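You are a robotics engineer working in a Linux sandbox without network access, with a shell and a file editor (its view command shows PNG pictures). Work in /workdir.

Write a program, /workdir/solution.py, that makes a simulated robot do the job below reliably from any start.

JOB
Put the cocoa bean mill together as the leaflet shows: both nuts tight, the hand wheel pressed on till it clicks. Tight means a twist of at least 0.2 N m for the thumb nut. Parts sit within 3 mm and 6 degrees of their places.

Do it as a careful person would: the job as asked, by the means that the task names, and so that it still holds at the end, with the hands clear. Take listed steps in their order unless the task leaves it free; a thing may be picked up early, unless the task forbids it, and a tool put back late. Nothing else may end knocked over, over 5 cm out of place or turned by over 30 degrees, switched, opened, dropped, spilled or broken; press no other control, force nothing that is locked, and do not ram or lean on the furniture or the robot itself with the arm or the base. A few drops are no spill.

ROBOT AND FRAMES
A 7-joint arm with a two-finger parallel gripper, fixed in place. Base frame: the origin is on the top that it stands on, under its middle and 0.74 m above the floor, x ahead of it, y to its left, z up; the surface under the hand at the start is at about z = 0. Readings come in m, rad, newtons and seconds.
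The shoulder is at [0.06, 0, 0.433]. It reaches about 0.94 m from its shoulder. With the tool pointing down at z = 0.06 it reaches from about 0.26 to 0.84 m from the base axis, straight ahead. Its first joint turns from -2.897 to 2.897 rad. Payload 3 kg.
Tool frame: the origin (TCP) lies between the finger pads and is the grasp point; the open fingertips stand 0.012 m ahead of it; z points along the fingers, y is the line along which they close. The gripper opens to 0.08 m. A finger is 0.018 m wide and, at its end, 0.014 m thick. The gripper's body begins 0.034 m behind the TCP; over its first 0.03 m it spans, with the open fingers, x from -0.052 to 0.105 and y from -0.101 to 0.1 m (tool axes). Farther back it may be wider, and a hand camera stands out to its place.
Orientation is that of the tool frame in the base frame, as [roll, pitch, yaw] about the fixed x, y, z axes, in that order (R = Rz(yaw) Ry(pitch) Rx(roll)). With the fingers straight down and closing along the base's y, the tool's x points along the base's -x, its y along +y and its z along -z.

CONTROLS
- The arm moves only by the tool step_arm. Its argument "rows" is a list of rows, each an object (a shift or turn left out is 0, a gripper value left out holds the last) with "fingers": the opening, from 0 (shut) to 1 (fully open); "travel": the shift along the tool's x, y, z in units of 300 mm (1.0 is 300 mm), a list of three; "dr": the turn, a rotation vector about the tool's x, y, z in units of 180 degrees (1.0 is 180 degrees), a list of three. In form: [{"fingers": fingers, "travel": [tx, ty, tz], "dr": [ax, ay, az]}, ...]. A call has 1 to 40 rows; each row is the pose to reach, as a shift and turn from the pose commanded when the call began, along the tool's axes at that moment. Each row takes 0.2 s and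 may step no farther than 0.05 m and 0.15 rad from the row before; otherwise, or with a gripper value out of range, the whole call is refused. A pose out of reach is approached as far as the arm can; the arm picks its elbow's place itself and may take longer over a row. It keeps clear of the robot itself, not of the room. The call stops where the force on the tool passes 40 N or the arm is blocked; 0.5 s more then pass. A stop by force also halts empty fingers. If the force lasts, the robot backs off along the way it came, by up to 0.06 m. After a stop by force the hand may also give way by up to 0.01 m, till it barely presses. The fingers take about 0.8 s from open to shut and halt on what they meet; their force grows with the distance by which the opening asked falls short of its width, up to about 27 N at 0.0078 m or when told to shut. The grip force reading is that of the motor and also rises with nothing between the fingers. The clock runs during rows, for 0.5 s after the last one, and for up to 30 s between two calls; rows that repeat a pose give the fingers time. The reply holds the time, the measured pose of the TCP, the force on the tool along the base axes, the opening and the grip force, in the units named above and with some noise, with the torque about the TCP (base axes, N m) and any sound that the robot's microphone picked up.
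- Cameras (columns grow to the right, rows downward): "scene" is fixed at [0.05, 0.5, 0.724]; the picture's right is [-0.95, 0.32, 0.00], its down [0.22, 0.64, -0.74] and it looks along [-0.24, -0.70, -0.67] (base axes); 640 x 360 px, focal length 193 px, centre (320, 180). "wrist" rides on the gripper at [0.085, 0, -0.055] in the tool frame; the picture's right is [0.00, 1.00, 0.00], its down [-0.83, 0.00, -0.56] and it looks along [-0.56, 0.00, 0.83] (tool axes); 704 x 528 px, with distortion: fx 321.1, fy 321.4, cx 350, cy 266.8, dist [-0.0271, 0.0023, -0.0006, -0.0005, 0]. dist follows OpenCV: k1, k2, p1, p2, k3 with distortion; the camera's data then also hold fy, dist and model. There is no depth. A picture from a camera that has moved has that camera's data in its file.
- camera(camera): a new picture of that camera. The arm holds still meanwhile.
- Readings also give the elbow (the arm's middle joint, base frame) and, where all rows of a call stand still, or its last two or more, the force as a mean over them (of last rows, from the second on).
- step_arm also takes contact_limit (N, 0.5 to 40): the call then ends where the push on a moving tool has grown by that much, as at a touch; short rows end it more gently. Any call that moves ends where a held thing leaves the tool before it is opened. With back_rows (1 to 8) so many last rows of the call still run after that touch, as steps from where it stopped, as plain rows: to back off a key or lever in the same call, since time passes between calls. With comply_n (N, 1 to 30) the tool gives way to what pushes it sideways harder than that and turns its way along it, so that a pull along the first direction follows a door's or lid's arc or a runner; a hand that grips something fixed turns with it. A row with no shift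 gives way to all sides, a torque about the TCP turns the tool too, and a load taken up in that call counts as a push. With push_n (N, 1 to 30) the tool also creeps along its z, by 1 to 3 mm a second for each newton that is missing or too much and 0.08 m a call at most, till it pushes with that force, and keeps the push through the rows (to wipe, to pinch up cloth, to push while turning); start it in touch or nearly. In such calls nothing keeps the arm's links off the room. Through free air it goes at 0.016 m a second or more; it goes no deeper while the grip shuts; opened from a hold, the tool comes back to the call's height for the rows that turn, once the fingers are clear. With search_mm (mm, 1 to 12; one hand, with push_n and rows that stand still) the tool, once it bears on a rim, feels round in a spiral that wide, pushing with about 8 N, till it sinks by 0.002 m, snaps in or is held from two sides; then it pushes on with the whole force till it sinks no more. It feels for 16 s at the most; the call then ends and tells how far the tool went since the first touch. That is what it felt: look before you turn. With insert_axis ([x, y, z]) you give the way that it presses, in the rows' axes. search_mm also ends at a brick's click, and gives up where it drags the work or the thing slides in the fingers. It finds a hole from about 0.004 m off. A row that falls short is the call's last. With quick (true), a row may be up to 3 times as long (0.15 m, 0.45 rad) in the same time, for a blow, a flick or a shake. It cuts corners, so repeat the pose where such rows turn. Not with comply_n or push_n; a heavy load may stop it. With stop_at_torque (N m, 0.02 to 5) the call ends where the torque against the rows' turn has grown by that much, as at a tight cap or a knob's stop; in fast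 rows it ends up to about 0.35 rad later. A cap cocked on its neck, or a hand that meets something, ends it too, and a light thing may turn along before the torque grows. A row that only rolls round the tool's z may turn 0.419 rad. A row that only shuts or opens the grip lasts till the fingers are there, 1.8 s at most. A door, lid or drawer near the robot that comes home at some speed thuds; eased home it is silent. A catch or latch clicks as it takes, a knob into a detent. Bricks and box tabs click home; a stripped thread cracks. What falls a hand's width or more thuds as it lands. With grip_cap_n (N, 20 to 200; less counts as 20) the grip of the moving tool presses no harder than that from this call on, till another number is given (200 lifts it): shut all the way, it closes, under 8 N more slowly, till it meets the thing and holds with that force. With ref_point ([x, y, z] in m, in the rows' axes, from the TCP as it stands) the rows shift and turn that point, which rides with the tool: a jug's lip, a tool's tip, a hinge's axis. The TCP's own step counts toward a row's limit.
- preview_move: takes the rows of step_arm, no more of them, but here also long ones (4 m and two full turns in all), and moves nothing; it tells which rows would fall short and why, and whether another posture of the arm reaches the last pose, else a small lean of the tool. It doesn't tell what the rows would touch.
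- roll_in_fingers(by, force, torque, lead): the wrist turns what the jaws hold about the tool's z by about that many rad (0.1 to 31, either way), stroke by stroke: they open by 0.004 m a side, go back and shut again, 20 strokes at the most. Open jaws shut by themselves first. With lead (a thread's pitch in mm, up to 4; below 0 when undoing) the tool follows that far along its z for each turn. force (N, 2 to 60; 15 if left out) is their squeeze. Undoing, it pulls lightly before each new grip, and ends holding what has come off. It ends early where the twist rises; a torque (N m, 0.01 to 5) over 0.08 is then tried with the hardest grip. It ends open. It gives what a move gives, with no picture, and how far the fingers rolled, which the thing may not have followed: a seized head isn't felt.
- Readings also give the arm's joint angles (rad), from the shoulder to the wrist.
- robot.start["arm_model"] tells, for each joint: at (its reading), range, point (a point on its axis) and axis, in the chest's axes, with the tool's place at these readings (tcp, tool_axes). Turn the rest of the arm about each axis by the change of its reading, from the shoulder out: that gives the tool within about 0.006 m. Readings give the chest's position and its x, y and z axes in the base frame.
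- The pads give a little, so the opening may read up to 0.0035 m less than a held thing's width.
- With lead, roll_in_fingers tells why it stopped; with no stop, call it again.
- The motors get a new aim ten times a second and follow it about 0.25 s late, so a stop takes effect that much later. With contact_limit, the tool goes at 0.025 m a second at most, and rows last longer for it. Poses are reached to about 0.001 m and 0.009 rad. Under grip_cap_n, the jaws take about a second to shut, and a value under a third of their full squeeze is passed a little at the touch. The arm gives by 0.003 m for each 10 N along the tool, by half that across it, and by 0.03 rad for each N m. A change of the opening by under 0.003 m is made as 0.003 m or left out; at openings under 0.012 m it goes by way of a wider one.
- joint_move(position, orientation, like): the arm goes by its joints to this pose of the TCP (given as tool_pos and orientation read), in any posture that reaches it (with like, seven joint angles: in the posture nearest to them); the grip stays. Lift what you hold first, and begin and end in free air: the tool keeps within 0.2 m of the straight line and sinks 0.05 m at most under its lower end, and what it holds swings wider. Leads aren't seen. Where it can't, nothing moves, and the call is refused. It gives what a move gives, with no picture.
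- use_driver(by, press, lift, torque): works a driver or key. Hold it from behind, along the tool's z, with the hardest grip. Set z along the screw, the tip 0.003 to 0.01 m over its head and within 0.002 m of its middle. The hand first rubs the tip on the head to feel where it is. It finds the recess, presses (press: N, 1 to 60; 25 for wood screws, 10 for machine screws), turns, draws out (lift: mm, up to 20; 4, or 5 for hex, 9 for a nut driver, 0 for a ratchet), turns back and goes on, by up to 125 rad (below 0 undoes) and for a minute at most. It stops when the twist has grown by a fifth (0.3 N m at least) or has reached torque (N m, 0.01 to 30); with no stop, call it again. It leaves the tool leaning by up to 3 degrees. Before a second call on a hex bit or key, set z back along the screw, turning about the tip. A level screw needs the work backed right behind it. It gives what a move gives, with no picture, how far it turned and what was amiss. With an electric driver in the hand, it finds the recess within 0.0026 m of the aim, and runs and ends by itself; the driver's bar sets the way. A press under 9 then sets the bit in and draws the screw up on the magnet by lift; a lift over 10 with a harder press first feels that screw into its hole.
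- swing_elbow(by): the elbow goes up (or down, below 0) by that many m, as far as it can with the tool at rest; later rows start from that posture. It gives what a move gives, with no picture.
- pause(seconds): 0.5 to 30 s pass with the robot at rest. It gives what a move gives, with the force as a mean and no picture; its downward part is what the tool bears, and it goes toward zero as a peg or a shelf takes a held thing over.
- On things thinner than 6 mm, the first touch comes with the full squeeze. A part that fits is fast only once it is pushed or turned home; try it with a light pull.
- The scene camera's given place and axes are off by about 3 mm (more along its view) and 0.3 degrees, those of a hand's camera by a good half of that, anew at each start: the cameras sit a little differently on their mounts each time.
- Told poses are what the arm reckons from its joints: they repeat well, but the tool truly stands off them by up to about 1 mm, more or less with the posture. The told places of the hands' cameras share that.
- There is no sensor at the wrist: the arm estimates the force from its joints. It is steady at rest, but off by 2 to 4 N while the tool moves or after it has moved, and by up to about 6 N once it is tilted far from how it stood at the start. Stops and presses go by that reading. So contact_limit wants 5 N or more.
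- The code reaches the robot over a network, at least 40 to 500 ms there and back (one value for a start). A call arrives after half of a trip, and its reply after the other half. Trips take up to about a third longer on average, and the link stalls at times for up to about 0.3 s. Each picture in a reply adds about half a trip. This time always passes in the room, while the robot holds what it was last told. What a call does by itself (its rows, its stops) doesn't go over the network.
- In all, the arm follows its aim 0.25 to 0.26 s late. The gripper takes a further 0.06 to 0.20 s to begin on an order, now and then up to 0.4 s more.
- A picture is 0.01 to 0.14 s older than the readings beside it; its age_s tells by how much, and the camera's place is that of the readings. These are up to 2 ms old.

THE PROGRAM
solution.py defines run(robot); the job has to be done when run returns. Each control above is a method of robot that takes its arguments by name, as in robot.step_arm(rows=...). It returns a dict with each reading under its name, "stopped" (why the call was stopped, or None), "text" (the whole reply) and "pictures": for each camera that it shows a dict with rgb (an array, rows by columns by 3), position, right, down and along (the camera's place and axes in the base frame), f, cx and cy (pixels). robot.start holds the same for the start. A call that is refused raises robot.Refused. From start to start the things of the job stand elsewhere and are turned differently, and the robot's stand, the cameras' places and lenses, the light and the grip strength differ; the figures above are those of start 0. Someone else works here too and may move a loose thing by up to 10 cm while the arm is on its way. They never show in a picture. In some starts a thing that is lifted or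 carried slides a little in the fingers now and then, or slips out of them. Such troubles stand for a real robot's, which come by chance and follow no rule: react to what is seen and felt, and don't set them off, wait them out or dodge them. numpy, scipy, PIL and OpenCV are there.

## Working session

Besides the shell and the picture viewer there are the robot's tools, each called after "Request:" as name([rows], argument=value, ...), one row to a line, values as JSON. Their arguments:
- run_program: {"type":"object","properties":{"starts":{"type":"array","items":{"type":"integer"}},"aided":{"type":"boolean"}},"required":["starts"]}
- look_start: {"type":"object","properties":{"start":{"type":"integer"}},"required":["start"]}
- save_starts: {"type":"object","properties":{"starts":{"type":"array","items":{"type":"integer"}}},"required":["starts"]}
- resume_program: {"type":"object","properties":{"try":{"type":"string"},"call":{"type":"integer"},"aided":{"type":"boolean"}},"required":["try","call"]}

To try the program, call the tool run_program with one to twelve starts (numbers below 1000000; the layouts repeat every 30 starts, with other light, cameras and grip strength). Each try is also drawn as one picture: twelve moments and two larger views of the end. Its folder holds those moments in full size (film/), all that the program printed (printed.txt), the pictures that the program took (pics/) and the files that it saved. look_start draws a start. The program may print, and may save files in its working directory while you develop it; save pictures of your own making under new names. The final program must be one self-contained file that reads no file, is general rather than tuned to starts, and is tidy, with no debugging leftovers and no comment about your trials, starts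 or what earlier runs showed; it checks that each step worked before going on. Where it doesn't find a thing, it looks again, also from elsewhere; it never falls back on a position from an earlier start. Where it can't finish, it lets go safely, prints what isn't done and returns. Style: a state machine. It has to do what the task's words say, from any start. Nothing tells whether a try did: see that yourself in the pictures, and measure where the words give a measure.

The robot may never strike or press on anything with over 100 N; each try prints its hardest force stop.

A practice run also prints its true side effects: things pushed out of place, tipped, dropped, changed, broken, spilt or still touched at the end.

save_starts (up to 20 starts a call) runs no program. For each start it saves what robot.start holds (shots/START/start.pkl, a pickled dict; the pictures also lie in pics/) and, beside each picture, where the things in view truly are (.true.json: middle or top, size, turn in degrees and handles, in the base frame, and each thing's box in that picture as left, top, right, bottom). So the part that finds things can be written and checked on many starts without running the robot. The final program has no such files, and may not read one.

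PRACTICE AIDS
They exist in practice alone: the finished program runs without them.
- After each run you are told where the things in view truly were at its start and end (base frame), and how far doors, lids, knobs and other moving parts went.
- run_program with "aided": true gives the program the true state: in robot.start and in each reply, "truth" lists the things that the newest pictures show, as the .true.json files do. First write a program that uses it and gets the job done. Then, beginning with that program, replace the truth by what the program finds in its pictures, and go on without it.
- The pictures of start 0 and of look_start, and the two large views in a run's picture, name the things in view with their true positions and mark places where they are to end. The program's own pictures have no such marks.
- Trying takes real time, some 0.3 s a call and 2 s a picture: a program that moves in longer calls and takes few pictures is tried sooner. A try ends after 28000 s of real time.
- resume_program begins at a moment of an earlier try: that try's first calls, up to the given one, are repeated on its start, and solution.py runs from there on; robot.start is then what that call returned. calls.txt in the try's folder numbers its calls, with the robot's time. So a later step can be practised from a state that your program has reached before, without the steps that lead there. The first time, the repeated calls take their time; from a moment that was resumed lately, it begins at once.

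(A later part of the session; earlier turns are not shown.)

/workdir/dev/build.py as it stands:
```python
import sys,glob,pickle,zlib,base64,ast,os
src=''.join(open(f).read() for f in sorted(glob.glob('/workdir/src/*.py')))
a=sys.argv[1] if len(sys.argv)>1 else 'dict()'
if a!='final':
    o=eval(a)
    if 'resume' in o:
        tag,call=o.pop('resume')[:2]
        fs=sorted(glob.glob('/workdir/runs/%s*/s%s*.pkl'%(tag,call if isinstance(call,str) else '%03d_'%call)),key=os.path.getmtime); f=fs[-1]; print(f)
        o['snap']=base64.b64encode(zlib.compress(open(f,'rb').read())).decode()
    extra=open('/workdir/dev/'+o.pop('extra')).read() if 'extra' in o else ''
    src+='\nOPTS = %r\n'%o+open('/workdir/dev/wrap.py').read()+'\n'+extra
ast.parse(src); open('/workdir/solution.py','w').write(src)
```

```bash
cd /workdir && ls -la . src dev && wc -l src/*.py && cat build.sh && cat src/a_base.py src/b_shape.py
```

```text
.:
total 140
drwxr-xr-x 10 agent agent  4096 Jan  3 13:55 .
drwxr-xr-x 22 root  root   4096 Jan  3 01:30 ..
-rwxr-xr-x  1 agent agent    53 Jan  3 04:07 build.sh
drwxr-xr-x  2 agent agent  4096 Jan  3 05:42 dev
drwxr-xr-x  3 agent agent  4096 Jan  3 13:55 old
drwxr-xr-x  2 agent agent  4096 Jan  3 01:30 pics
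drwxr-xr-x 59 agent agent  4096 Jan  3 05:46 runs
drwxr-xr-x 32 agent agent  4096 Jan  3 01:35 shots
-rw-r--r--  1 agent agent 94720 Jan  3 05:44 solution.py
drwxr-xr-x  2 agent agent  4096 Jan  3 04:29 src
drwxr-xr-x  3 agent agent  4096 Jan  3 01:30 start0
drwxr-xr-x  2 agent agent  4096 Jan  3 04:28 tmp

dev:
total 160
drwxr-xr-x  2 agent agent 4096 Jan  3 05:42 .
drwxr-xr-x 10 agent agent 4096 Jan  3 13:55 ..
-rw-r--r--  1 agent agent  698 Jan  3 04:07 build.py
-rw-r--r--  1 agent agent 1028 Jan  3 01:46 cal0.py
-rw-r--r--  1 agent agent 2723 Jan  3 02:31 col.py
-rw-r--r--  1 agent agent 1874 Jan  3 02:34 det1.py
-rw-r--r--  1 agent agent 2028 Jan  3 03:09 det2.py
-rw-r--r--  1 agent agent  949 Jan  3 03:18 det3.py
-rw-r--r--  1 agent agent  593 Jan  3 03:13 det4.py
-rw-r--r--  1 agent agent 1130 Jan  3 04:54 events.py
-rw-r--r--  1 agent agent 1637 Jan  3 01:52 exp2.py
-rw-r--r--  1 agent agent 2933 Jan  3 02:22 exp3.py
-rw-r--r--  1 agent agent 2365 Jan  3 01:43 explib.py
-rw-r--r--  1 agent agent 1356 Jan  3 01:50 fit_frame.py
-rw-r--r--  1 agent agent 4008 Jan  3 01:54 fit_parts.py
-rw-r--r--  1 agent agent 1637 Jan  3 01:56 fit_parts2.py
-rw-r--r--  1 agent agent  704 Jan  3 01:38 kin.py
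-rw-r--r--  1 agent agent  939 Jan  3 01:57 lay2.py
-rw-r--r--  1 agent agent 1502 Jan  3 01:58 lay3.py
-rw-r--r--  1 agent agent  443 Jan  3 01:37 layouts.py
-rw-r--r--  1 agent agent 4101 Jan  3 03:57 lib.py
-rw-r--r--  1 agent agent 2610 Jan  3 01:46 meas.py
-rw-r--r--  1 agent agent  457 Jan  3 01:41 mont.py
-rw-r--r--  1 agent agent  932 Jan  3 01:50 o2.py
-rw-r--r--  1 agent agent 1110 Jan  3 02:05 o3.py
-rw-r--r--  1 agent agent 1687 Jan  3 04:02 plan1.py
-rw-r--r--  1 agent agent  804 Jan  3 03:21 plan2.py
-rw-r--r--  1 agent agent 3129 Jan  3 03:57 plan3.py
-rw-r--r--  1 agent agent 1288 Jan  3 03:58 plot.py
-rw-r--r--  1 agent agent 2153 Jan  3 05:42 show.py
-rw-r--r--  1 agent agent  354 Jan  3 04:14 snap.py
-rw-r--r--  1 agent agent  904 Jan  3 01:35 survey.py
-rw-r--r--  1 agent agent  967 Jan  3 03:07 t1.py
-rw-r--r--  1 agent agent  701 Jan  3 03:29 t2.py
-rw-r--r--  1 agent agent  556 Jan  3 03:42 t3.py
-rw-r--r--  1 agent agent 1164 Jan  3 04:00 t4.py
-rw-r--r--  1 agent agent 6497 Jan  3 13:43 wrap.py
-rw-r--r--  1 agent agent 1575 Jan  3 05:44 x1.py

src:
total 124
drwxr-xr-x  2 agent agent  4096 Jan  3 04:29 .
drwxr-xr-x 10 agent agent  4096 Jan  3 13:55 ..
-rw-r--r--  1 agent agent  2345 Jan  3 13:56 a_base.py
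-rw-r--r--  1 agent agent  7785 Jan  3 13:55 b_shape.py
-rw-r--r--  1 agent agent 10253 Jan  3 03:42 c_view.py
-rw-r--r--  1 agent agent  3666 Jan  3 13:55 d_parts.py
-rw-r--r--  1 agent agent  9242 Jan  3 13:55 e_find.py
-rw-r--r--  1 agent agent  5131 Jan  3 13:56 f_kin.py
-rw-r--r--  1 agent agent  2246 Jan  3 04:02 g_body.py
-rw-r--r--  1 agent agent 14600 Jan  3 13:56 h_arm.py
-rw-r--r--  1 agent agent 12416 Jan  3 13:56 i_kinds.py
-rw-r--r--  1 agent agent  6484 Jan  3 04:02 j_room.py
-rw-r--r--  1 agent agent  7594 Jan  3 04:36 k_plan.py
-rw-r--r--  1 agent agent 14597 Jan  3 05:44 m_job.py
   98 src/a_base.py
  153 src/b_shape.py
  193 src/c_view.py
   64 src/d_parts.py
  154 src/e_find.py
   97 src/f_kin.py
   45 src/g_body.py
  290 src/h_arm.py
  232 src/i_kinds.py
  125 src/j_room.py
  134 src/k_plan.py
  325 src/m_job.py
 1910 total
#!/bin/bash
cd /workdir && python3 dev/build.py "$@"
import copy
import functools
import itertools

import cv2
import numpy as np
from scipy.spatial import ConvexHull
from scipy.spatial.transform import Rotation

MM = 0.001
X_AXIS, Y_AXIS, Z_AXIS = np.eye(3)


# --------------------------------------------------------------------------
# Rigid transforms
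# --------------------------------------------------------------------------

def unit(v):
    v = np.asarray(v, float)
    return v / (np.linalg.norm(v, axis=-1, keepdims=True) + 1e-12)


def wrap(angle, period=2 * np.pi):
    return (angle + period / 2) % period - period / 2


def rotation(rotvec):
    return cv2.Rodrigues(np.asarray(rotvec, float))[0]


def rotvec_of(matrix):
    return Rotation.from_matrix(matrix[:3, :3]).as_rotvec()


def transform(position=(0, 0, 0), rot=None):
    pose = np.eye(4)
    pose[:3, 3] = position
    if rot is not None:
        pose[:3, :3] = rot
    return pose


def shift(x=0.0, y=0.0, z=0.0):
    return transform((x, y, z))


def turn(axis, angle):
    return transform(rot=rotation(np.asarray(axis, float) * angle))


def righting(up):
    """The least turn that makes a direction point up."""
    axis = np.cross(up, Z_AXIS)
    return turn(unit(axis) if np.linalg.norm(axis) > 1e-6 else X_AXIS, np.arccos(np.clip(up[2], -1, 1)))


def flat_pose(x, y, yaw, z=0.0):
    return shift(x, y, z) @ turn(Z_AXIS, yaw)


def twist(six):
    """The transform of a shift (first three) and a rotation vector (last three)."""
    return transform(six[:3], rotation(six[3:6]))


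def inverse(pose):
    return transform(-pose[:3, :3].T @ pose[:3, 3], pose[:3, :3].T)


def apply(pose, points):
    return np.asarray(points, float) @ pose[:3, :3].T + pose[:3, 3]


def displaced(poses, shifts):
    """Many poses, each moved by its own shift."""
    moves = np.zeros(np.shape(shifts)[:-1] + (4, 4))
    moves[..., :3, 3] = shifts
    return poses + moves


def yaw_of(pose):
    return np.arctan2(pose[1, 0], pose[0, 0])


def place_of(pose):
    return pose[0, 3], pose[1, 3], yaw_of(pose)


def gap(a, b):
    """Distance and angle between two poses."""
    return np.linalg.norm(a[:3, 3] - b[:3, 3]), np.linalg.norm(rotvec_of(inverse(a) @ b))


def blend(a, b, share):
    rot = a[:3, :3] @ rotation(rotvec_of(inverse(a) @ b) * share)
    return transform(a[:3, 3] + share * (b[:3, 3] - a[:3, 3]), rot)


# --------------------------------------------------------------------------
# Shapes: unions of convex solids, with lines drawn on them
# --------------------------------------------------------------------------

WOOD, STEEL, BLACK, BRASS, RED, GREEN = range(6)


def box(x0, x1, y0, y1, z0, z1):
    return np.array(list(itertools.product((x0, x1), (y0, y1), (z0, z1))), float)


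def ring(radius, z, x=0.0, y=0.0, sides=32):
    a = np.arange(sides) * 2 * np.pi / sides
    return np.c_[x + radius * np.cos(a), y + radius * np.sin(a), np.full(sides, z)]


def rod(radius, z0, z1, x=0.0, y=0.0, sides=32):
    return np.vstack([ring(radius, z0, x, y, sides), ring(radius, z1, x, y, sides)])


def oblong(half_x, half_y, z):
    return np.array([[-half_x, -half_y, z], [half_x, -half_y, z], [half_x, half_y, z], [-half_x, half_y, z]], float)


def mirrored(solids, axis):
    flip = np.ones(3)
    flip[axis] = -1
    return solids + [s * flip for s in solids]


class Boxes:
    """Boxes in any attitude, for telling how near things come to each other."""

    FAR = 0.04

    def __init__(self, poses, halves):
        self.poses, self.halves = poses, halves

    @staticmethod
    def around(solids):
        low, high = (np.array([end(s, axis=0) for s in solids]) * MM for end in (np.min, np.max))
        return Boxes(np.array([shift(*middle) for middle in (low + high) / 2]), (high - low) / 2)

    @staticmethod
    def joined(many):
        return Boxes(np.concatenate([b.poses for b in many]), np.concatenate([b.halves for b in many]))

    def moved(self, pose):
        return Boxes(pose @ self.poses, self.halves)

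    def lowest(self, poses):
        """The height of the lowest corner at each of the poses."""
        placed = np.asarray(poses)[:, None] @ self.poses
        return np.min(placed[..., 2, 3] - np.sum(np.abs(placed[..., 2, :3]) * self.halves, 2), 1)

    def distances(self, points):
        """From each point to each box: (points, boxes)."""
        rot = self.poses[:, :3, :3]
        local = np.tensordot(points, rot, (1, 1)) - np.einsum('ba,bak->bk', self.poses[:, :3, 3], rot)
        return np.linalg.norm(np.maximum(np.abs(local) - self.halves, 0), axis=2)

    def clearance(self, body, poses):
        """The least gap to these boxes of a body of boxes, at each of its poses; FAR at the most."""
        if len(poses) > 500:
            return np.concatenate([self.clearance(body, half) for half in np.array_split(poses, 2)])
        placed = (np.asarray(poses)[:, None] @ body.poses).reshape(-1, 4, 4)
        halves = np.tile(body.halves, (len(poses), 1))
        i, j = np.nonzero(self.distances(placed[:, :3, 3]) < np.linalg.norm(halves, axis=1)[:, None] + self.FAR)
        ours, theirs = self.poses[j, :3, :3].transpose(0, 2, 1), placed[i, :3, :3].transpose(0, 2, 1)
        crossed = np.cross(ours[:, :, None], theirs[:, None] + 1e-6 * np.array([1, 2, 3])).reshape(-1, 9, 3)
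        axes = unit(np.concatenate([ours, theirs, crossed], 1))
        apart = np.abs(axes @ (placed[i, :3, 3] - self.poses[j, :3, 3])[..., None])
        apart -= np.abs(axes @ ours.transpose(0, 2, 1)) @ self.halves[j, :, None]
        apart -= np.abs(axes @ theirs.transpose(0, 2, 1)) @ halves[i, :, None]
        least = np.full(len(poses), self.FAR)
        np.minimum.at(least, i // len(body.halves), apart.max(1)[:, 0])
        return least


class Shape:
    """Convex solids by their colour, and closed lines on their faces, all given by corner points in mm.

    The first `rough` solids stand for the thing only roughly, and their edges count for little.
    """

    def __init__(self, coloured, lines=(), rough=0):
        solids = [solid for group in coloured.values() for solid in group]
        self.colours = np.array([colour for colour, group in coloured.items() for _ in group])
        self.pieces = [solid * MM for solid in solids]
        self.corners = np.vstack(list(solids) + list(lines)) * MM
        self.trust = np.where(np.arange(len(self.corners)) < sum(map(len, solids[:rough])), 0.1, 1.0)
        planes, self.first_plane, edges, volumes, base = [], [], [], [], 0
        for solid in solids:
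            self.first_plane.append(len(planes))
            hull = ConvexHull(solid * MM)
            volumes.append(hull.volume)
            keys = [tuple(np.round(e, 5) + 0.0) for e in hull.equations]
            planes += [hull.equations[keys.index(k)] for k in dict.fromkeys(keys)]
            for i, neighbours in enumerate(hull.neighbors):
                for j in neighbours:
                    if i < j and hull.equations[i, :3] @ hull.equations[j, :3] < 0.9999:
                        a, b = set(hull.simplices[i]) & set(hull.simplices[j])
                        edges.append((base + a, base + b, *hull.equations[i, :3], *hull.equations[j, :3], 0))
            base += len(solid)
        for line in lines:
            edges += [(base + i, base + (i + 1) % len(line), 0, 0, 1, 0, 0, 1, 1) for i in range(len(line))]
            base += len(line)
        edges = np.array(edges, float)
        self.planes = np.array(planes)
        self.ends = edges[:, :2].astype(int)
        self.faces = edges[:, 2:8].reshape(-1, 2, 3)
        self.drawn = edges[:, 8] > 0
        self.sharp = np.sum(self.faces[:, 0] * self.faces[:, 1], 1) < 0.92
        self.low, self.high = self.corners.min(0), self.corners.max(0)
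        self.centre = np.average([piece.mean(0) for piece in self.pieces], axis=0, weights=volumes)
        self.radius = np.linalg.norm(self.corners - self.centre, axis=1).max()
        self.boxes = Boxes.around(solids)

    def cast(self, eye, rays):
        """How many ray lengths from the eye each ray first meets the shape, with the normal and colour there."""
        slope = rays @ self.planes[:, :3].T
        slope[np.abs(slope) < 1e-12] = 1e-12
        t = -(self.planes[:, :3] @ eye + self.planes[:, 3]) / slope
        entering = np.where(slope < 0, t, -np.inf)
        enter = np.maximum.reduceat(entering, self.first_plane, axis=1)
        leave = np.minimum.reduceat(np.where(slope > 0, t, np.inf), self.first_plane, axis=1)
        depth = np.where((enter < leave) & (enter > 0), enter, np.inf).min(1)
        face = np.argmax(entering == depth[:, None], axis=1)
        solid = np.searchsorted(self.first_plane, face, side='right') - 1
        return depth, self.planes[face, :3] * np.isfinite(depth)[:, None], self.colours[solid]

    def edge_samples(self, eye, spacing):
        """Samples (corner, corner, share between) of the edges that can be seen from the eye."""
        a, b = self.corners[self.ends[:, 0]], self.corners[self.ends[:, 1]]
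        facing = np.einsum('efk,ek->ef', self.faces, eye - a) > 0
        shown = self.drawn | (facing[:, 0] != facing[:, 1]) | (self.sharp & facing[:, 0])
        ends = self.ends[shown]
        counts = np.maximum(1, np.round(np.linalg.norm(b - a, axis=1)[shown] / spacing)).astype(int)
        edge = np.repeat(np.arange(len(ends)), counts)
        share = (np.arange(len(edge)) - np.repeat(np.cumsum(counts) - counts, counts) + 0.5) / counts[edge]
        a, b = self.corners[ends[edge, 0]], self.corners[ends[edge, 1]]
        rays = a + share[:, None] * (b - a) - eye
        aside = unit(np.cross(rays, b - a)) * 0.15 * MM
        near, near_face, _ = self.cast(eye, rays + aside)
        far, far_face, _ = self.cast(eye, rays - aside)
        slack = 1.5 * MM / np.linalg.norm(rays, axis=1)
        near, far = np.minimum(near, 9.0), np.minimum(far, 9.0)
        crease = (np.sum(near_face * far_face, 1) < 0.92) | (np.abs(near - far) > 2 * slack)
        keep = (np.maximum(near, far) > 1 - slack) & (crease | self.drawn[shown][edge])
        outline = np.maximum(near, far) == 9.0
        return ends[edge[keep]], share[keep], outline[keep]
```

```bash
cd /workdir && cat src/c_view.py src/d_parts.py src/e_find.py
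```

```text
# --------------------------------------------------------------------------
# Pictures, and fitting shapes to their edges
# --------------------------------------------------------------------------

class View:
    """A picture with its camera's data. `mount` corrects the camera's told place."""

    def __init__(self, picture, mount=None):
        self.rgb = np.ascontiguousarray(picture['rgb'])
        self.height, self.width = self.rgb.shape[:2]
        u, _, vt = np.linalg.svd(np.c_[picture['right'], picture['down'], picture['along']])
        self.told = transform(picture['position'], u @ vt)
        self.focal = np.array([picture['f'], picture.get('fy', picture['f'])])
        self.centre = np.array([picture['cx'], picture['cy']]) - 0.5
        self.dist = np.array(picture.get('dist', np.zeros(5)), float)
        self.tone = cv2.GaussianBlur(self.rgb.astype(np.float32), (0, 0), 0.6)
        self.tone *= 128 / np.percentile(self.tone.max(2), 60)
        self.free = np.ones((self.height, self.width), bool)
        self.remount(np.zeros(6) if mount is None else mount)

    def remount(self, mount):
        self.pose = self.told @ twist(mount)
        self.eye = self.pose[:3, 3]

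    def hide(self, pieces):
        """Masks out convex pieces, each given by its corners."""
        mask = self.free.astype(np.uint8)
        for piece in pieces:
            cv2.fillConvexPoly(mask, cv2.convexHull(np.round(self.project(piece)).astype(np.int32)), 0)
        self.free = cv2.erode(mask, np.ones((5, 5))) > 0

    def project_local(self, points):
        x, y = (points[..., i] / np.maximum(points[..., 2], 1e-3) for i in (0, 1))
        k1, k2, p1, p2, k3 = self.dist
        r = np.minimum(x * x + y * y, 4.0)
        gain = 1 + r * (k1 + r * (k2 + r * k3))
        x, y = x * gain + 2 * p1 * x * y + p2 * (r + 2 * x * x), y * gain + 2 * p2 * x * y + p1 * (r + 2 * y * y)
        return np.stack([x, y], -1) * self.focal + self.centre

    def project(self, points):
        return self.project_local(apply(inverse(self.pose), points))

    def rays(self, pixels):
        matrix = np.array([[self.focal[0], 0, self.centre[0]], [0, self.focal[1], self.centre[1]], [0, 0, 1]])
        flat = cv2.undistortPoints(np.asarray(pixels, float).reshape(-1, 1, 2), matrix, self.dist)[:, 0]
        return np.c_[flat, np.ones(len(flat))] @ self.pose[:3, :3].T

    def on_level(self, pixels, z):
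        rays = self.rays(pixels)
        return self.eye + rays * ((z - self.eye[2]) / np.minimum(rays[:, 2], -1e-3))[:, None]

    def shows(self, pixels, margin=3):
        u, v = pixels[..., 0], pixels[..., 1]
        inside = (u > margin) & (u < self.width - 1 - margin) & (v > margin) & (v < self.height - 1 - margin)
        return inside & self.free[np.clip(v, 0, self.height - 1).astype(int), np.clip(u, 0, self.width - 1).astype(int)]

    def sample(self, pixels, image=None):
        image = self.tone if image is None else image
        grid = pixels.reshape(len(pixels), -1, 2).astype(np.float32)
        values = cv2.remap(image, grid[..., 0], grid[..., 1], cv2.INTER_LINEAR, borderMode=cv2.BORDER_REPLICATE)
        return values.reshape(pixels.shape[:-1] + image.shape[2:])


class Edges:
    """The edges that a shape at a pose should show in a view, less those hidden by other things."""

    def __init__(self, shape, pose, view, others=(), step=3.0):
        self.view = view
        eye = apply(inverse(pose), view.eye)
        spacing = step * np.linalg.norm(eye - (shape.low + shape.high) / 2) / view.focal[0]
        ends, share, outline = shape.edge_samples(eye, spacing)
        a, b = shape.corners[ends[:, 0]], shape.corners[ends[:, 1]]
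        points = a + share[:, None] * (b - a)
        placed = apply(pose, points)
        keep = view.shows(view.project(placed)) & ((placed - view.eye) @ view.pose[:3, 2] > 0.02)
        for other, other_pose in others:
            if keep.any():
                back = inverse(other_pose)
                other_eye = apply(back, view.eye)
                rays = apply(back, placed[keep]) - other_eye
                keep[keep] = other.cast(other_eye, rays)[0] > 1 - MM / np.linalg.norm(rays, axis=1)
        self.ends, self.share, self.outline = ends[keep], share[keep], outline[keep]
        self.points, self.tangents, self.trust = points[keep], unit(b - a)[keep], shape.trust[ends[keep, 0]]

    def place(self, pose):
        placed = apply(pose, self.points)
        self.pixels = self.view.project(placed)
        self.along = unit(self.view.project(placed + self.tangents @ pose[:3, :3].T * 1e-4) - self.pixels)
        self.across = self.along[:, ::-1] * (1, -1)

    def measure(self, pose, reach):
        """Finds the picture's edge within `reach` pixels across each sample; gives its offset and strength."""
        self.place(pose)
        offsets = np.arange(-reach - 1.0, reach + 1.01, 0.5)
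        grid = (self.pixels[:, None, None] + offsets[None, :, None, None] * self.across[:, None, None]
                + np.array([-1.0, 0.0, 1.0])[None, None, :, None] * self.along[:, None, None])
        profile = self.view.sample(grid).mean(2)
        slope = np.linalg.norm(profile[:, 2:] - profile[:, :-2], axis=2)
        left, mid, right = slope[:, :-2], slope[:, 1:-1], slope[:, 2:]
        offsets = offsets[2:-2]
        worth = np.sqrt(mid) * ((mid >= left) & (mid > right)) * np.exp(-0.5 * (offsets / (0.7 * reach)) ** 2)
        at = np.arange(len(mid)), worth.argmax(1)
        fine = 0.25 * (left[at] - right[at]) / np.minimum(left[at] - 2 * mid[at] + right[at], -1e-6)
        self.offset = offsets[at[1]] + np.clip(fine, -0.25, 0.25)
        self.strength = np.where(worth[at] > 0, np.clip((mid[at] - 2.0) / 10.0, 0, 1), 0)
        self.found = self.pixels + self.offset[:, None] * self.across

    def contrast(self, poses):
        """How much the picture changes across the samples, from 0 to 1, at each of many poses."""
        placed = self.points @ poses[:, :3, :3].transpose(0, 2, 1) + poses[:, None, :3, 3]
        pixels = self.view.project(placed)
        change = self.view.sample(pixels + 1.5 * self.across) - self.view.sample(pixels - 1.5 * self.across)
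        return np.minimum(np.linalg.norm(change, axis=2) / 25, 1) @ self.trust / self.trust.sum()

    def misses(self, camera_from_shape):
        pixels = self.view.project_local(apply(camera_from_shape, self.points))
        return np.sum((pixels - self.found) * self.across, 1)


class Fit:
    """A shape's pose as fitted to pictures, and the share of its edge samples that the pictures bear out."""

    def __init__(self, pose, score, samples, mount=None):
        self.pose, self.score, self.samples, self.mount = pose, score, samples, mount


FLAT = (0.02, 0.02, 0, 0, 0, 0.3)
MOUNT_SPREAD = np.array([1.5 * MM] * 3 + [0.003] * 3)


def fit_shape(shape, pose, views, spread=FLAT, reaches=(5, 3, 2, 1.5), others=(), axes=None, mount=None):
    """Moves a shape onto its edges in the views.

    `spread` tells how far the pose may be off along and about the `axes` (0 holds that axis); these are the
    base's at the shape's origin unless given. Given a `mount`, the camera's place on the hand is fitted as well.
    """
    axes = shift(*pose[:3, 3]) if axes is None else axes
    local = inverse(axes) @ pose
    spread = np.r_[spread, np.zeros(6) if mount is None else MOUNT_SPREAD]
    free = np.flatnonzero(spread)
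    state = np.r_[np.zeros(6), np.zeros(6) if mount is None else mount]

    def misses(x):
        cameras = [e.view.pose if mount is None else e.view.told @ twist(x[6:]) for e in edges]
        return np.concatenate([e.misses(inverse(c) @ axes @ twist(x) @ local) for e, c in zip(edges, cameras)])

    for reach in reaches:
        edges = [e for e in (Edges(shape, pose, view, others) for view in views) if len(e.points) > 5]
        if not edges:
            return Fit(pose, 0.0, 0, mount)
        for e in edges:
            e.measure(pose, reach)
        strength = np.concatenate([e.strength * np.where(e.outline | (reach < 5), 1.0, 0.15) for e in edges])
        trust = np.concatenate([e.trust for e in edges])
        miss = misses(state)
        jac = np.stack([(misses(state + 1e-5 * np.eye(12)[i]) - miss) / 1e-5 for i in free], 1)
        step, prior = np.zeros(len(free)), 2.0 / spread[free] ** 2
        for scale in (1.0, 0.6, 0.4, 0.3, 0.3, 0.3):
            weight = trust * strength / (1 + ((miss + jac @ step) / (scale * reach + 0.15)) ** 2) ** 2
            step = -np.linalg.solve(jac.T @ (jac * weight[:, None]) + np.diag(prior),
                                    jac.T @ (weight * miss) + prior * state[free])
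        state[free] += step
        pose = axes @ twist(state) @ local
        if mount is not None:
            for view in views:
                view.remount(state[6:])
    score = np.average(strength * (np.abs(miss + jac @ step) < 0.5 * reaches[-1]), weights=trust)
    return Fit(pose, score, len(miss), None if mount is None else state[6:])


def search_shape(shape, pose, view, ranges, spread, others=(), axes=None):
    """Like fit_shape, but it first tries all of a grid of shifts and turns, given as six lists of values."""
    axes = shift(*pose[:3, 3]) if axes is None else axes
    grid = np.array(list(itertools.product(*ranges)), float)
    moves = np.tile(np.eye(4), (len(grid), 1, 1))
    moves[:, :3, :3], moves[:, :3, 3] = Rotation.from_rotvec(grid[:, 3:]).as_matrix(), grid[:, :3]
    poses, seeds = axes @ moves @ inverse(axes) @ pose, [pose]
    edges = Edges(shape, pose, view, others, step=6.0)
    if len(edges.points) > 5:
        edges.place(pose)
        contrast = np.concatenate([edges.contrast(batch) for batch in np.array_split(poses, len(poses) // 3000 + 1)])
        pitch = np.array([np.ptp(values) / max(len(values) - 1, 1) + 1e-9 for values in ranges])
        for _ in range(5):
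            seeds.append(poses[contrast.argmax()])
            contrast[np.all(np.abs(grid - grid[contrast.argmax()]) < 1.5 * pitch, axis=1)] = 0
    fits = [fit_shape(shape, seed, [view], spread, (3, 2.5, 2, 1.5), others, axes) for seed in seeds]
    return max(fits, key=lambda fit: fit.score + 0.04 * (fit is fits[0]))


def span(low, high, step):
    return np.arange(low, high + step / 2, step)


# --------------------------------------------------------------------------
# The mill, in mm. Its own axes: x toward the hand wheel, y to the back, z up
# --------------------------------------------------------------------------

STUD_X, STUD_TOP = 51.0, 110.0
WALL_TOP = 61.8
ROLLER_Y, ROLLER_Z = 18.3, 74.6
THREAD_PITCH, NUT_TORQUE = 1.25 * MM, 0.35


def lying(points):
    """Lays a solid that was built along z along x."""
    return points[:, [2, 0, 1]]


def rounded(half_x, half_y, radius, z):
    a = np.radians([0, 30, 60, 90])
    arc = np.c_[half_x - radius + radius * np.cos(a), half_y - radius + radius * np.sin(a), np.full(4, z)]
    return np.vstack([arc, (arc * (-1, 1, 1))[::-1], arc * (-1, -1, 1), (arc * (1, -1, 1))[::-1]])


FRAME = Shape({
    GREEN: [box(-81.8, 81.8, -56, 56, 0, 5.6), box(-43.2, 43.2, 49.8, 52, 5.6, 40)]
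    + mirrored([box(43.2, 58.8, -51.7, 51.7, 5.6, WALL_TOP)]
               + mirrored([box(43.2, 58.8, 33.8, 41, WALL_TOP, 85.8)], 1), 0)
    + mirrored([box(-43.2, 43.2, 36.1, 40.4, 40, 50), box(-43.2, 43.2, 46.9, 52, 40, 50),
                box(-43.2, 43.2, 36.1, 52, 40, 44)], 1),
    STEEL: mirrored([np.vstack([rod(3.9, WALL_TOP, STUD_TOP - 1.5, STUD_X, 0, 16), ring(3, STUD_TOP, STUD_X, 0, 16)])]
                    + mirrored([rod(5.8, 5.6, 10.8, 71.2, 44.1, 12)], 1), 0)})
BLOCK = Shape({
    BRASS: [box(-8, 8, -33, 33, 0, 7.8), box(-8, 8, -12, 12, 7.8, 18)]
    + mirrored([np.vstack([box(-8, 8, 24.4, 33, 7.8, 15), box(-8, 8, 26.1, 33, 15, 18)[1::2]])], 1)},
    [oblong(4.4, 4.4, 18), oblong(4.4, 4.4, 0)])
BAR = Shape({STEEL: [box(-8, 8, -33, 33, 0, 12)]}, [ring(4.75, 12, sides=20), ring(4.75, 0, sides=20)])
NUT = Shape({BLACK: [rod(13.3, 4, 15), rod(7, 0, 4, sides=20)]}, [ring(4.1, 15, sides=20), ring(4.1, 0, sides=20)])
ROLLER_STEEL = [lying(solid) for solid in [rod(17.8, -24.8, 24.8), rod(5, -60, 60, sides=20)]
                + mirrored([rod(8, 39.5, 41, sides=20)], 2)]
IDLE_ROLLER = Shape({STEEL: ROLLER_STEEL}, rough=1)
DRIVE_ROLLER = Shape({STEEL: ROLLER_STEEL,
                      BRASS: [lying(np.vstack([rod(4, 60, 76.6, sides=20), ring(2.8, 78, sides=20)]))]}, rough=1)
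WHEEL = Shape({RED: [np.vstack([rod(28.75, 15.8, 27, sides=48), ring(26.8, 29, sides=48)]), rod(12, 0, 15.8)]},
              [ring(4.1, 0, sides=20)])
HOPPER = Shape({
    STEEL: mirrored([box(-41.7, 41.7, 42.3, 45, 0, 55.3)], 1)
    + [box(-33, 33, -45, 45, 53.3, 55.3), np.vstack([oblong(25, 12.3, 55.3), oblong(34, 51.3, 100.5)])],
    BLACK: [box(-32.4, 32.4, -5.8, 5.8, 99, 107.2)]},
    [oblong(31, 48, 100.5)])
PAN = Shape({STEEL: [np.vstack([rounded(41.2, 47.8, 3.7, 0), rounded(41.2, 47.8, 3.7, 29.8)])],
             BLACK: [box(-8.6, 8.6, -69.5, -47, 8, 26.3)]}, [rounded(38.8, 45.4, 2.7, 29.8)])
# The hopper and the pan as the hollow things that they are.
HOPPER_WALLS = Boxes.around(
    mirrored([box(-41.7, 41.7, 42.3, 45, 0, 55.3), box(-34, 34, 44, 51.3, 92, 100.5), box(-33, 33, 34, 44, 80, 94)], 1)
    + mirrored([box(30.5, 33.5, -45, 45, 80, 100.5)], 0)
    + [box(-33, 33, -45, 45, 53.3, 55.3), box(-30, 30, -34, 34, 55.3, 80), box(-32.4, 32.4, -5.8, 5.8, 99, 107.2)])
PAN_WALLS = Boxes.around(
    mirrored([box(38.8, 41.2, -47.8, 47.8, 0, 29.8)], 0) + mirrored([box(-41.2, 41.2, 45.4, 47.8, 0, 29.8)], 1)
    + [box(-41.2, 41.2, -47.8, 47.8, 0, 2.4), box(-8.6, 8.6, -69.5, -47, 8, 26.3)])
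REST = Shape({
    STEEL: [box(-61.8, 61.8, -50, 50, 0, 6)]
    + mirrored([box(46, 58, -27, 27, 6, 30), box(46, 58, -50, 50, 6, 22)]
               + mirrored([box(46, 58, 39, 50, 6, 30)], 1), 0)})
LEAFLET = Shape({STEEL: [np.vstack([oblong(210, 96.5, 0), box(-210, 210, 37, 39, 264, 265)])]})


# --------------------------------------------------------------------------
# Finding things that stand on the table
# --------------------------------------------------------------------------

# Each hue's stretch in (log red/green, log green/blue), measured from the table's wood.
HUES = {WOOD: ((-0.09, -0.17), (0.06, 0.1)), STEEL: ((-0.35, -0.5), (-0.27, -0.4)), BRASS: ((-0.2, 0.24), (-0.03, 0.8)),
        RED: ((0.15, -0.43), (0.85, -0.3)), GREEN: ((-0.5, -0.33), (-0.95, -0.15))}


def colour_shares(view):
    """For each pixel, how far it has each of the colours: (rows, columns, 6)."""
    level = np.log(cv2.GaussianBlur(view.rgb.astype(np.float32), (0, 0), 0.8) + 4)
    hue = level[..., :2] - level[..., 1:]
    wooden = (hue[..., 0] > 0.2) & (hue[..., 1] > 0.3) & (hue[..., 1] < 0.75) & view.free
    wood = np.median(level[wooden], 0) if wooden.mean() > 0.02 else np.log([160, 112, 65], dtype=np.float32)
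    hue -= wood[:2] - wood[1:]
    shares = np.zeros(hue.shape[:2] + (6,), np.float32)
    for colour, (a, b) in HUES.items():
        along, off = np.subtract(b, a, dtype=np.float32), hue - np.float32(a)
        off -= np.clip(off @ along / (along @ along), 0, 1)[..., None] * along
        shares[..., colour] = np.exp(-np.linalg.norm(off, axis=2) / 0.03)
    shares /= shares.sum(2, keepdims=True) + 1e-30
    light = level[..., 1] - wood[1]
    shares[..., BLACK] = shares[..., STEEL] * np.clip((0.25 - light) / 0.4, 0, 1)
    shares[..., STEEL] *= np.clip((light + 0.75) / 0.35, 0, 1)
    return shares


class Stencil:
    """Spots and edges that a shape shows from above when it lies in a given way."""

    def __init__(self, shape, lie, turns=2 * np.pi, keep=lambda points: points[:, 2] > -1):
        """`lie` is the shape's pose on the table; it looks the same after every `turns` rad about the vertical."""
        self.lie, self.turns = lie, turns
        corners, back = apply(self.lie, shape.corners), inverse(self.lie)
        low, high = corners.min(0)[:2] - 0.012, corners.max(0)[:2] + 0.012
        grid = np.stack(np.meshgrid(*(np.arange(a, b, 0.002) for a, b in zip(low, high)), [0.0]), -1)[:, :, 0]
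        top = np.array([0, 0, 30.0])
        depth, _, colours = shape.cast(apply(back, top), (grid.reshape(-1, 3) - top) @ back[:3, :3].T)
        hit = np.isfinite(depth)
        spots = grid.reshape(-1, 3) + np.where(hit, 1 - depth, 0)[:, None] * top
        outside = cv2.distanceTransform((~hit).reshape(grid.shape[:2]).astype(np.uint8), cv2.DIST_L2, 3).ravel()
        colours = np.where(hit, colours, np.where((outside > 2.2) & (outside < 5), WOOD, -1))
        colours[~keep(spots)] = -1
        main = np.bincount(colours[colours > WOOD]).argmax()
        chosen, weights = [], []
        for colour in np.unique(colours[colours >= 0]):
            own = np.flatnonzero(colours == colour)
            count = min(len(own), 70 if colour in (WOOD, main) else 15)
            chosen.append(np.random.default_rng(0).choice(own, count, replace=False))
            weights.append(np.full(count, (1.0 if colour in (WOOD, main) else min(0.6, len(own) / 50)) / count))
        chosen, weights = np.concatenate(chosen), np.concatenate(weights)
        self.main, self.spots, self.colours, self.weights = main, spots[chosen], colours[chosen], weights / weights.sum()
        self.radius = np.linalg.norm(self.spots[:, :2], axis=1).max()
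        ends, share, _ = shape.edge_samples(apply(back, top + (0.01, 0.02, 0)), self.radius / 14)
        a, b = corners[ends[:, 0]], corners[ends[:, 1]]
        points = a + share[:, None] * (b - a)
        level = (np.abs(unit(b - a)[:, 2]) < 0.9) & keep(points)
        self.edges, self.normals = points[level], np.arctan2(b[level, 0] - a[level, 0], a[level, 1] - b[level, 1])


class Chart:
    """A view laid flat on the table, as colour shares and edge directions."""

    CELL, REACH = 0.002, 1.5

    def __init__(self, view):
        self.view = view
        self.size = int(2 * min(self.REACH * view.eye[2], 0.6) / self.CELL)
        self.origin = view.eye[:2] - self.size * self.CELL / 2
        axis = np.arange(self.size) * self.CELL
        points = np.stack(np.meshgrid(self.origin[0] + axis, self.origin[1] + axis, [0.0]), -1)[:, :, 0]
        pixels = view.project(points)
        seen = view.shows(pixels) & (unit(points - view.eye) @ view.pose[:3, 2] > 0.55)
        shares = colour_shares(view)
        shares = np.dstack([view.sample(pixels, np.ascontiguousarray(shares[..., i:i + 3])) for i in (0, 3)])
        flat = np.log(view.sample(pixels) + 10)
        dx, dy = (cv2.Sobel(flat, cv2.CV_32F, *order) / 8 for order in ((1, 0), (0, 1)))
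        doubled = np.dstack([np.sum(dx * dx - dy * dy, 2), np.sum(2 * dx * dy, 2)])
        doubled /= np.linalg.norm(doubled, axis=2, keepdims=True) + 0.006
        self.layers = np.dstack([shares, cv2.GaussianBlur(doubled, (0, 0), 0.8)]) * seen[..., None]
        self.layers[[0, -1]] = self.layers[:, [0, -1]] = 0

    def cast_down(self, points):
        """The cells on which points appear."""
        eye = self.view.eye
        scale = eye[2] / np.maximum(eye[2] - points[..., 2:], 0.01)
        return (eye[:2] + (points[..., :2] - eye[:2]) * scale - self.origin) / self.CELL

    def without(self, things):
        """A copy in which the given (shape, pose) pairs are blanked."""
        blank = np.zeros((self.size, self.size), np.uint8)
        for shape, pose in things:
            for piece in shape.pieces:
                cells = np.clip(self.cast_down(apply(pose, piece)), -2e4, 2e4)
                cv2.fillConvexPoly(blank, cv2.convexHull(np.round(cells).astype(np.int32)), 1)
        chart = copy.copy(self)
        chart.layers = self.layers.copy()
        chart.layers[blank > 0] = np.eye(8)[WOOD] * 0.7
        return chart

    def cells(self, places, points):
        """Where in the flattened layers points fall when they are put at each of the places (x, y, yaw)."""
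        eye = self.view.eye
        scale = (eye[2] / np.maximum(eye[2] - points[:, 2], 0.01) / self.CELL).astype(np.float32)
        weights = np.c_[places[:, :2] - eye[:2], np.cos(places[:, 2]), np.sin(places[:, 2])].astype(np.float32)
        x, y, one, nil = points[:, 0], points[:, 1], np.ones(len(points)), np.zeros(len(points))
        column, row = (np.clip(weights @ (np.float32(terms) * scale) + (self.size / 2 + 0.5), 0, self.size - 1)
                       .astype(np.int32) for terms in ([one, nil, x, -y], [nil, one, y, x]))
        return (row * self.size + column) * 8

    def colour_scores(self, stencil, places, thin=1):
        weights = np.float32(stencil.weights[::thin] / stencil.weights[::thin].sum())
        return self.layers.take(self.cells(places, stencil.spots[::thin]) + stencil.colours[::thin]) @ weights

    def scores(self, stencil, places):
        """How well the stencil matches at the places, up to about 1."""
        cells, angle = self.cells(places, stencil.edges), np.float32(2 * (stencil.normals + places[:, 2:]))
        edge = self.layers.take(cells + 6) * np.cos(angle) + self.layers.take(cells + 7) * np.sin(angle)
        return 0.65 * self.colour_scores(stencil, places) + 0.6 * edge.mean(1)

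    def polish(self, stencil, places, step):
        """The best place near the given ones, which are about a step apart, as (score, pose)."""
        moves = np.array(list(itertools.product((0, -1, 1), repeat=3))) * (step, step, 1.5 * step / stencil.radius)
        scores = self.scores(stencil, places)
        for share in (0.5, 0.25, 0.12):
            places = (places[np.argsort(-scores)[:16], None] + share * moves).reshape(-1, 3)
            scores = self.scores(stencil, places)
        return scores.max(), flat_pose(*places[scores.argmax()]) @ stencil.lie

    def search(self, stencil, count=45):
        """The likely places for a stencil, as (score, pose)."""
        step = float(np.clip(stencil.radius / 9, 0.003, 0.012))
        axis = np.arange(0, self.size * self.CELL, step)
        places = np.stack(np.meshgrid(self.origin[0] + axis, self.origin[1] + axis, [0.0]), -1).reshape(-1, 3)
        height = stencil.spots[stencil.colours == stencil.main, 2].mean()
        middle = self.cells(places, np.array([[0, 0, height]]))[:, 0] // 8
        for colour, reach, least in ((stencil.main, 0.4, 0.15), (WOOD, 1.2, 0.2)):
            size = 2 * int(reach * stencil.radius / self.CELL) + 1
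            keep = cv2.blur(self.layers[..., colour], (size, size)).take(middle) > least
            places, middle = places[keep], middle[keep]
        yaws = np.arange(0, max(stencil.turns, 1e-6), 1.5 * step / stencil.radius)
        places = (places[:, None] + yaws[:, None] * Z_AXIS).reshape(-1, 3)
        found = []
        if len(places):
            batches = np.array_split(places, len(places) // 2000 + 1)
            scores = np.concatenate([self.colour_scores(stencil, batch, thin=2) for batch in batches])
            while len(found) < count and scores.max() > 0.5:
                close = np.linalg.norm(places[:, :2] - places[scores.argmax(), :2], axis=1) < 0.6 * stencil.radius
                found.append(self.polish(stencil, places[close][np.argsort(-scores[close])[:200]], step))
                scores[close] = 0
        return found
```

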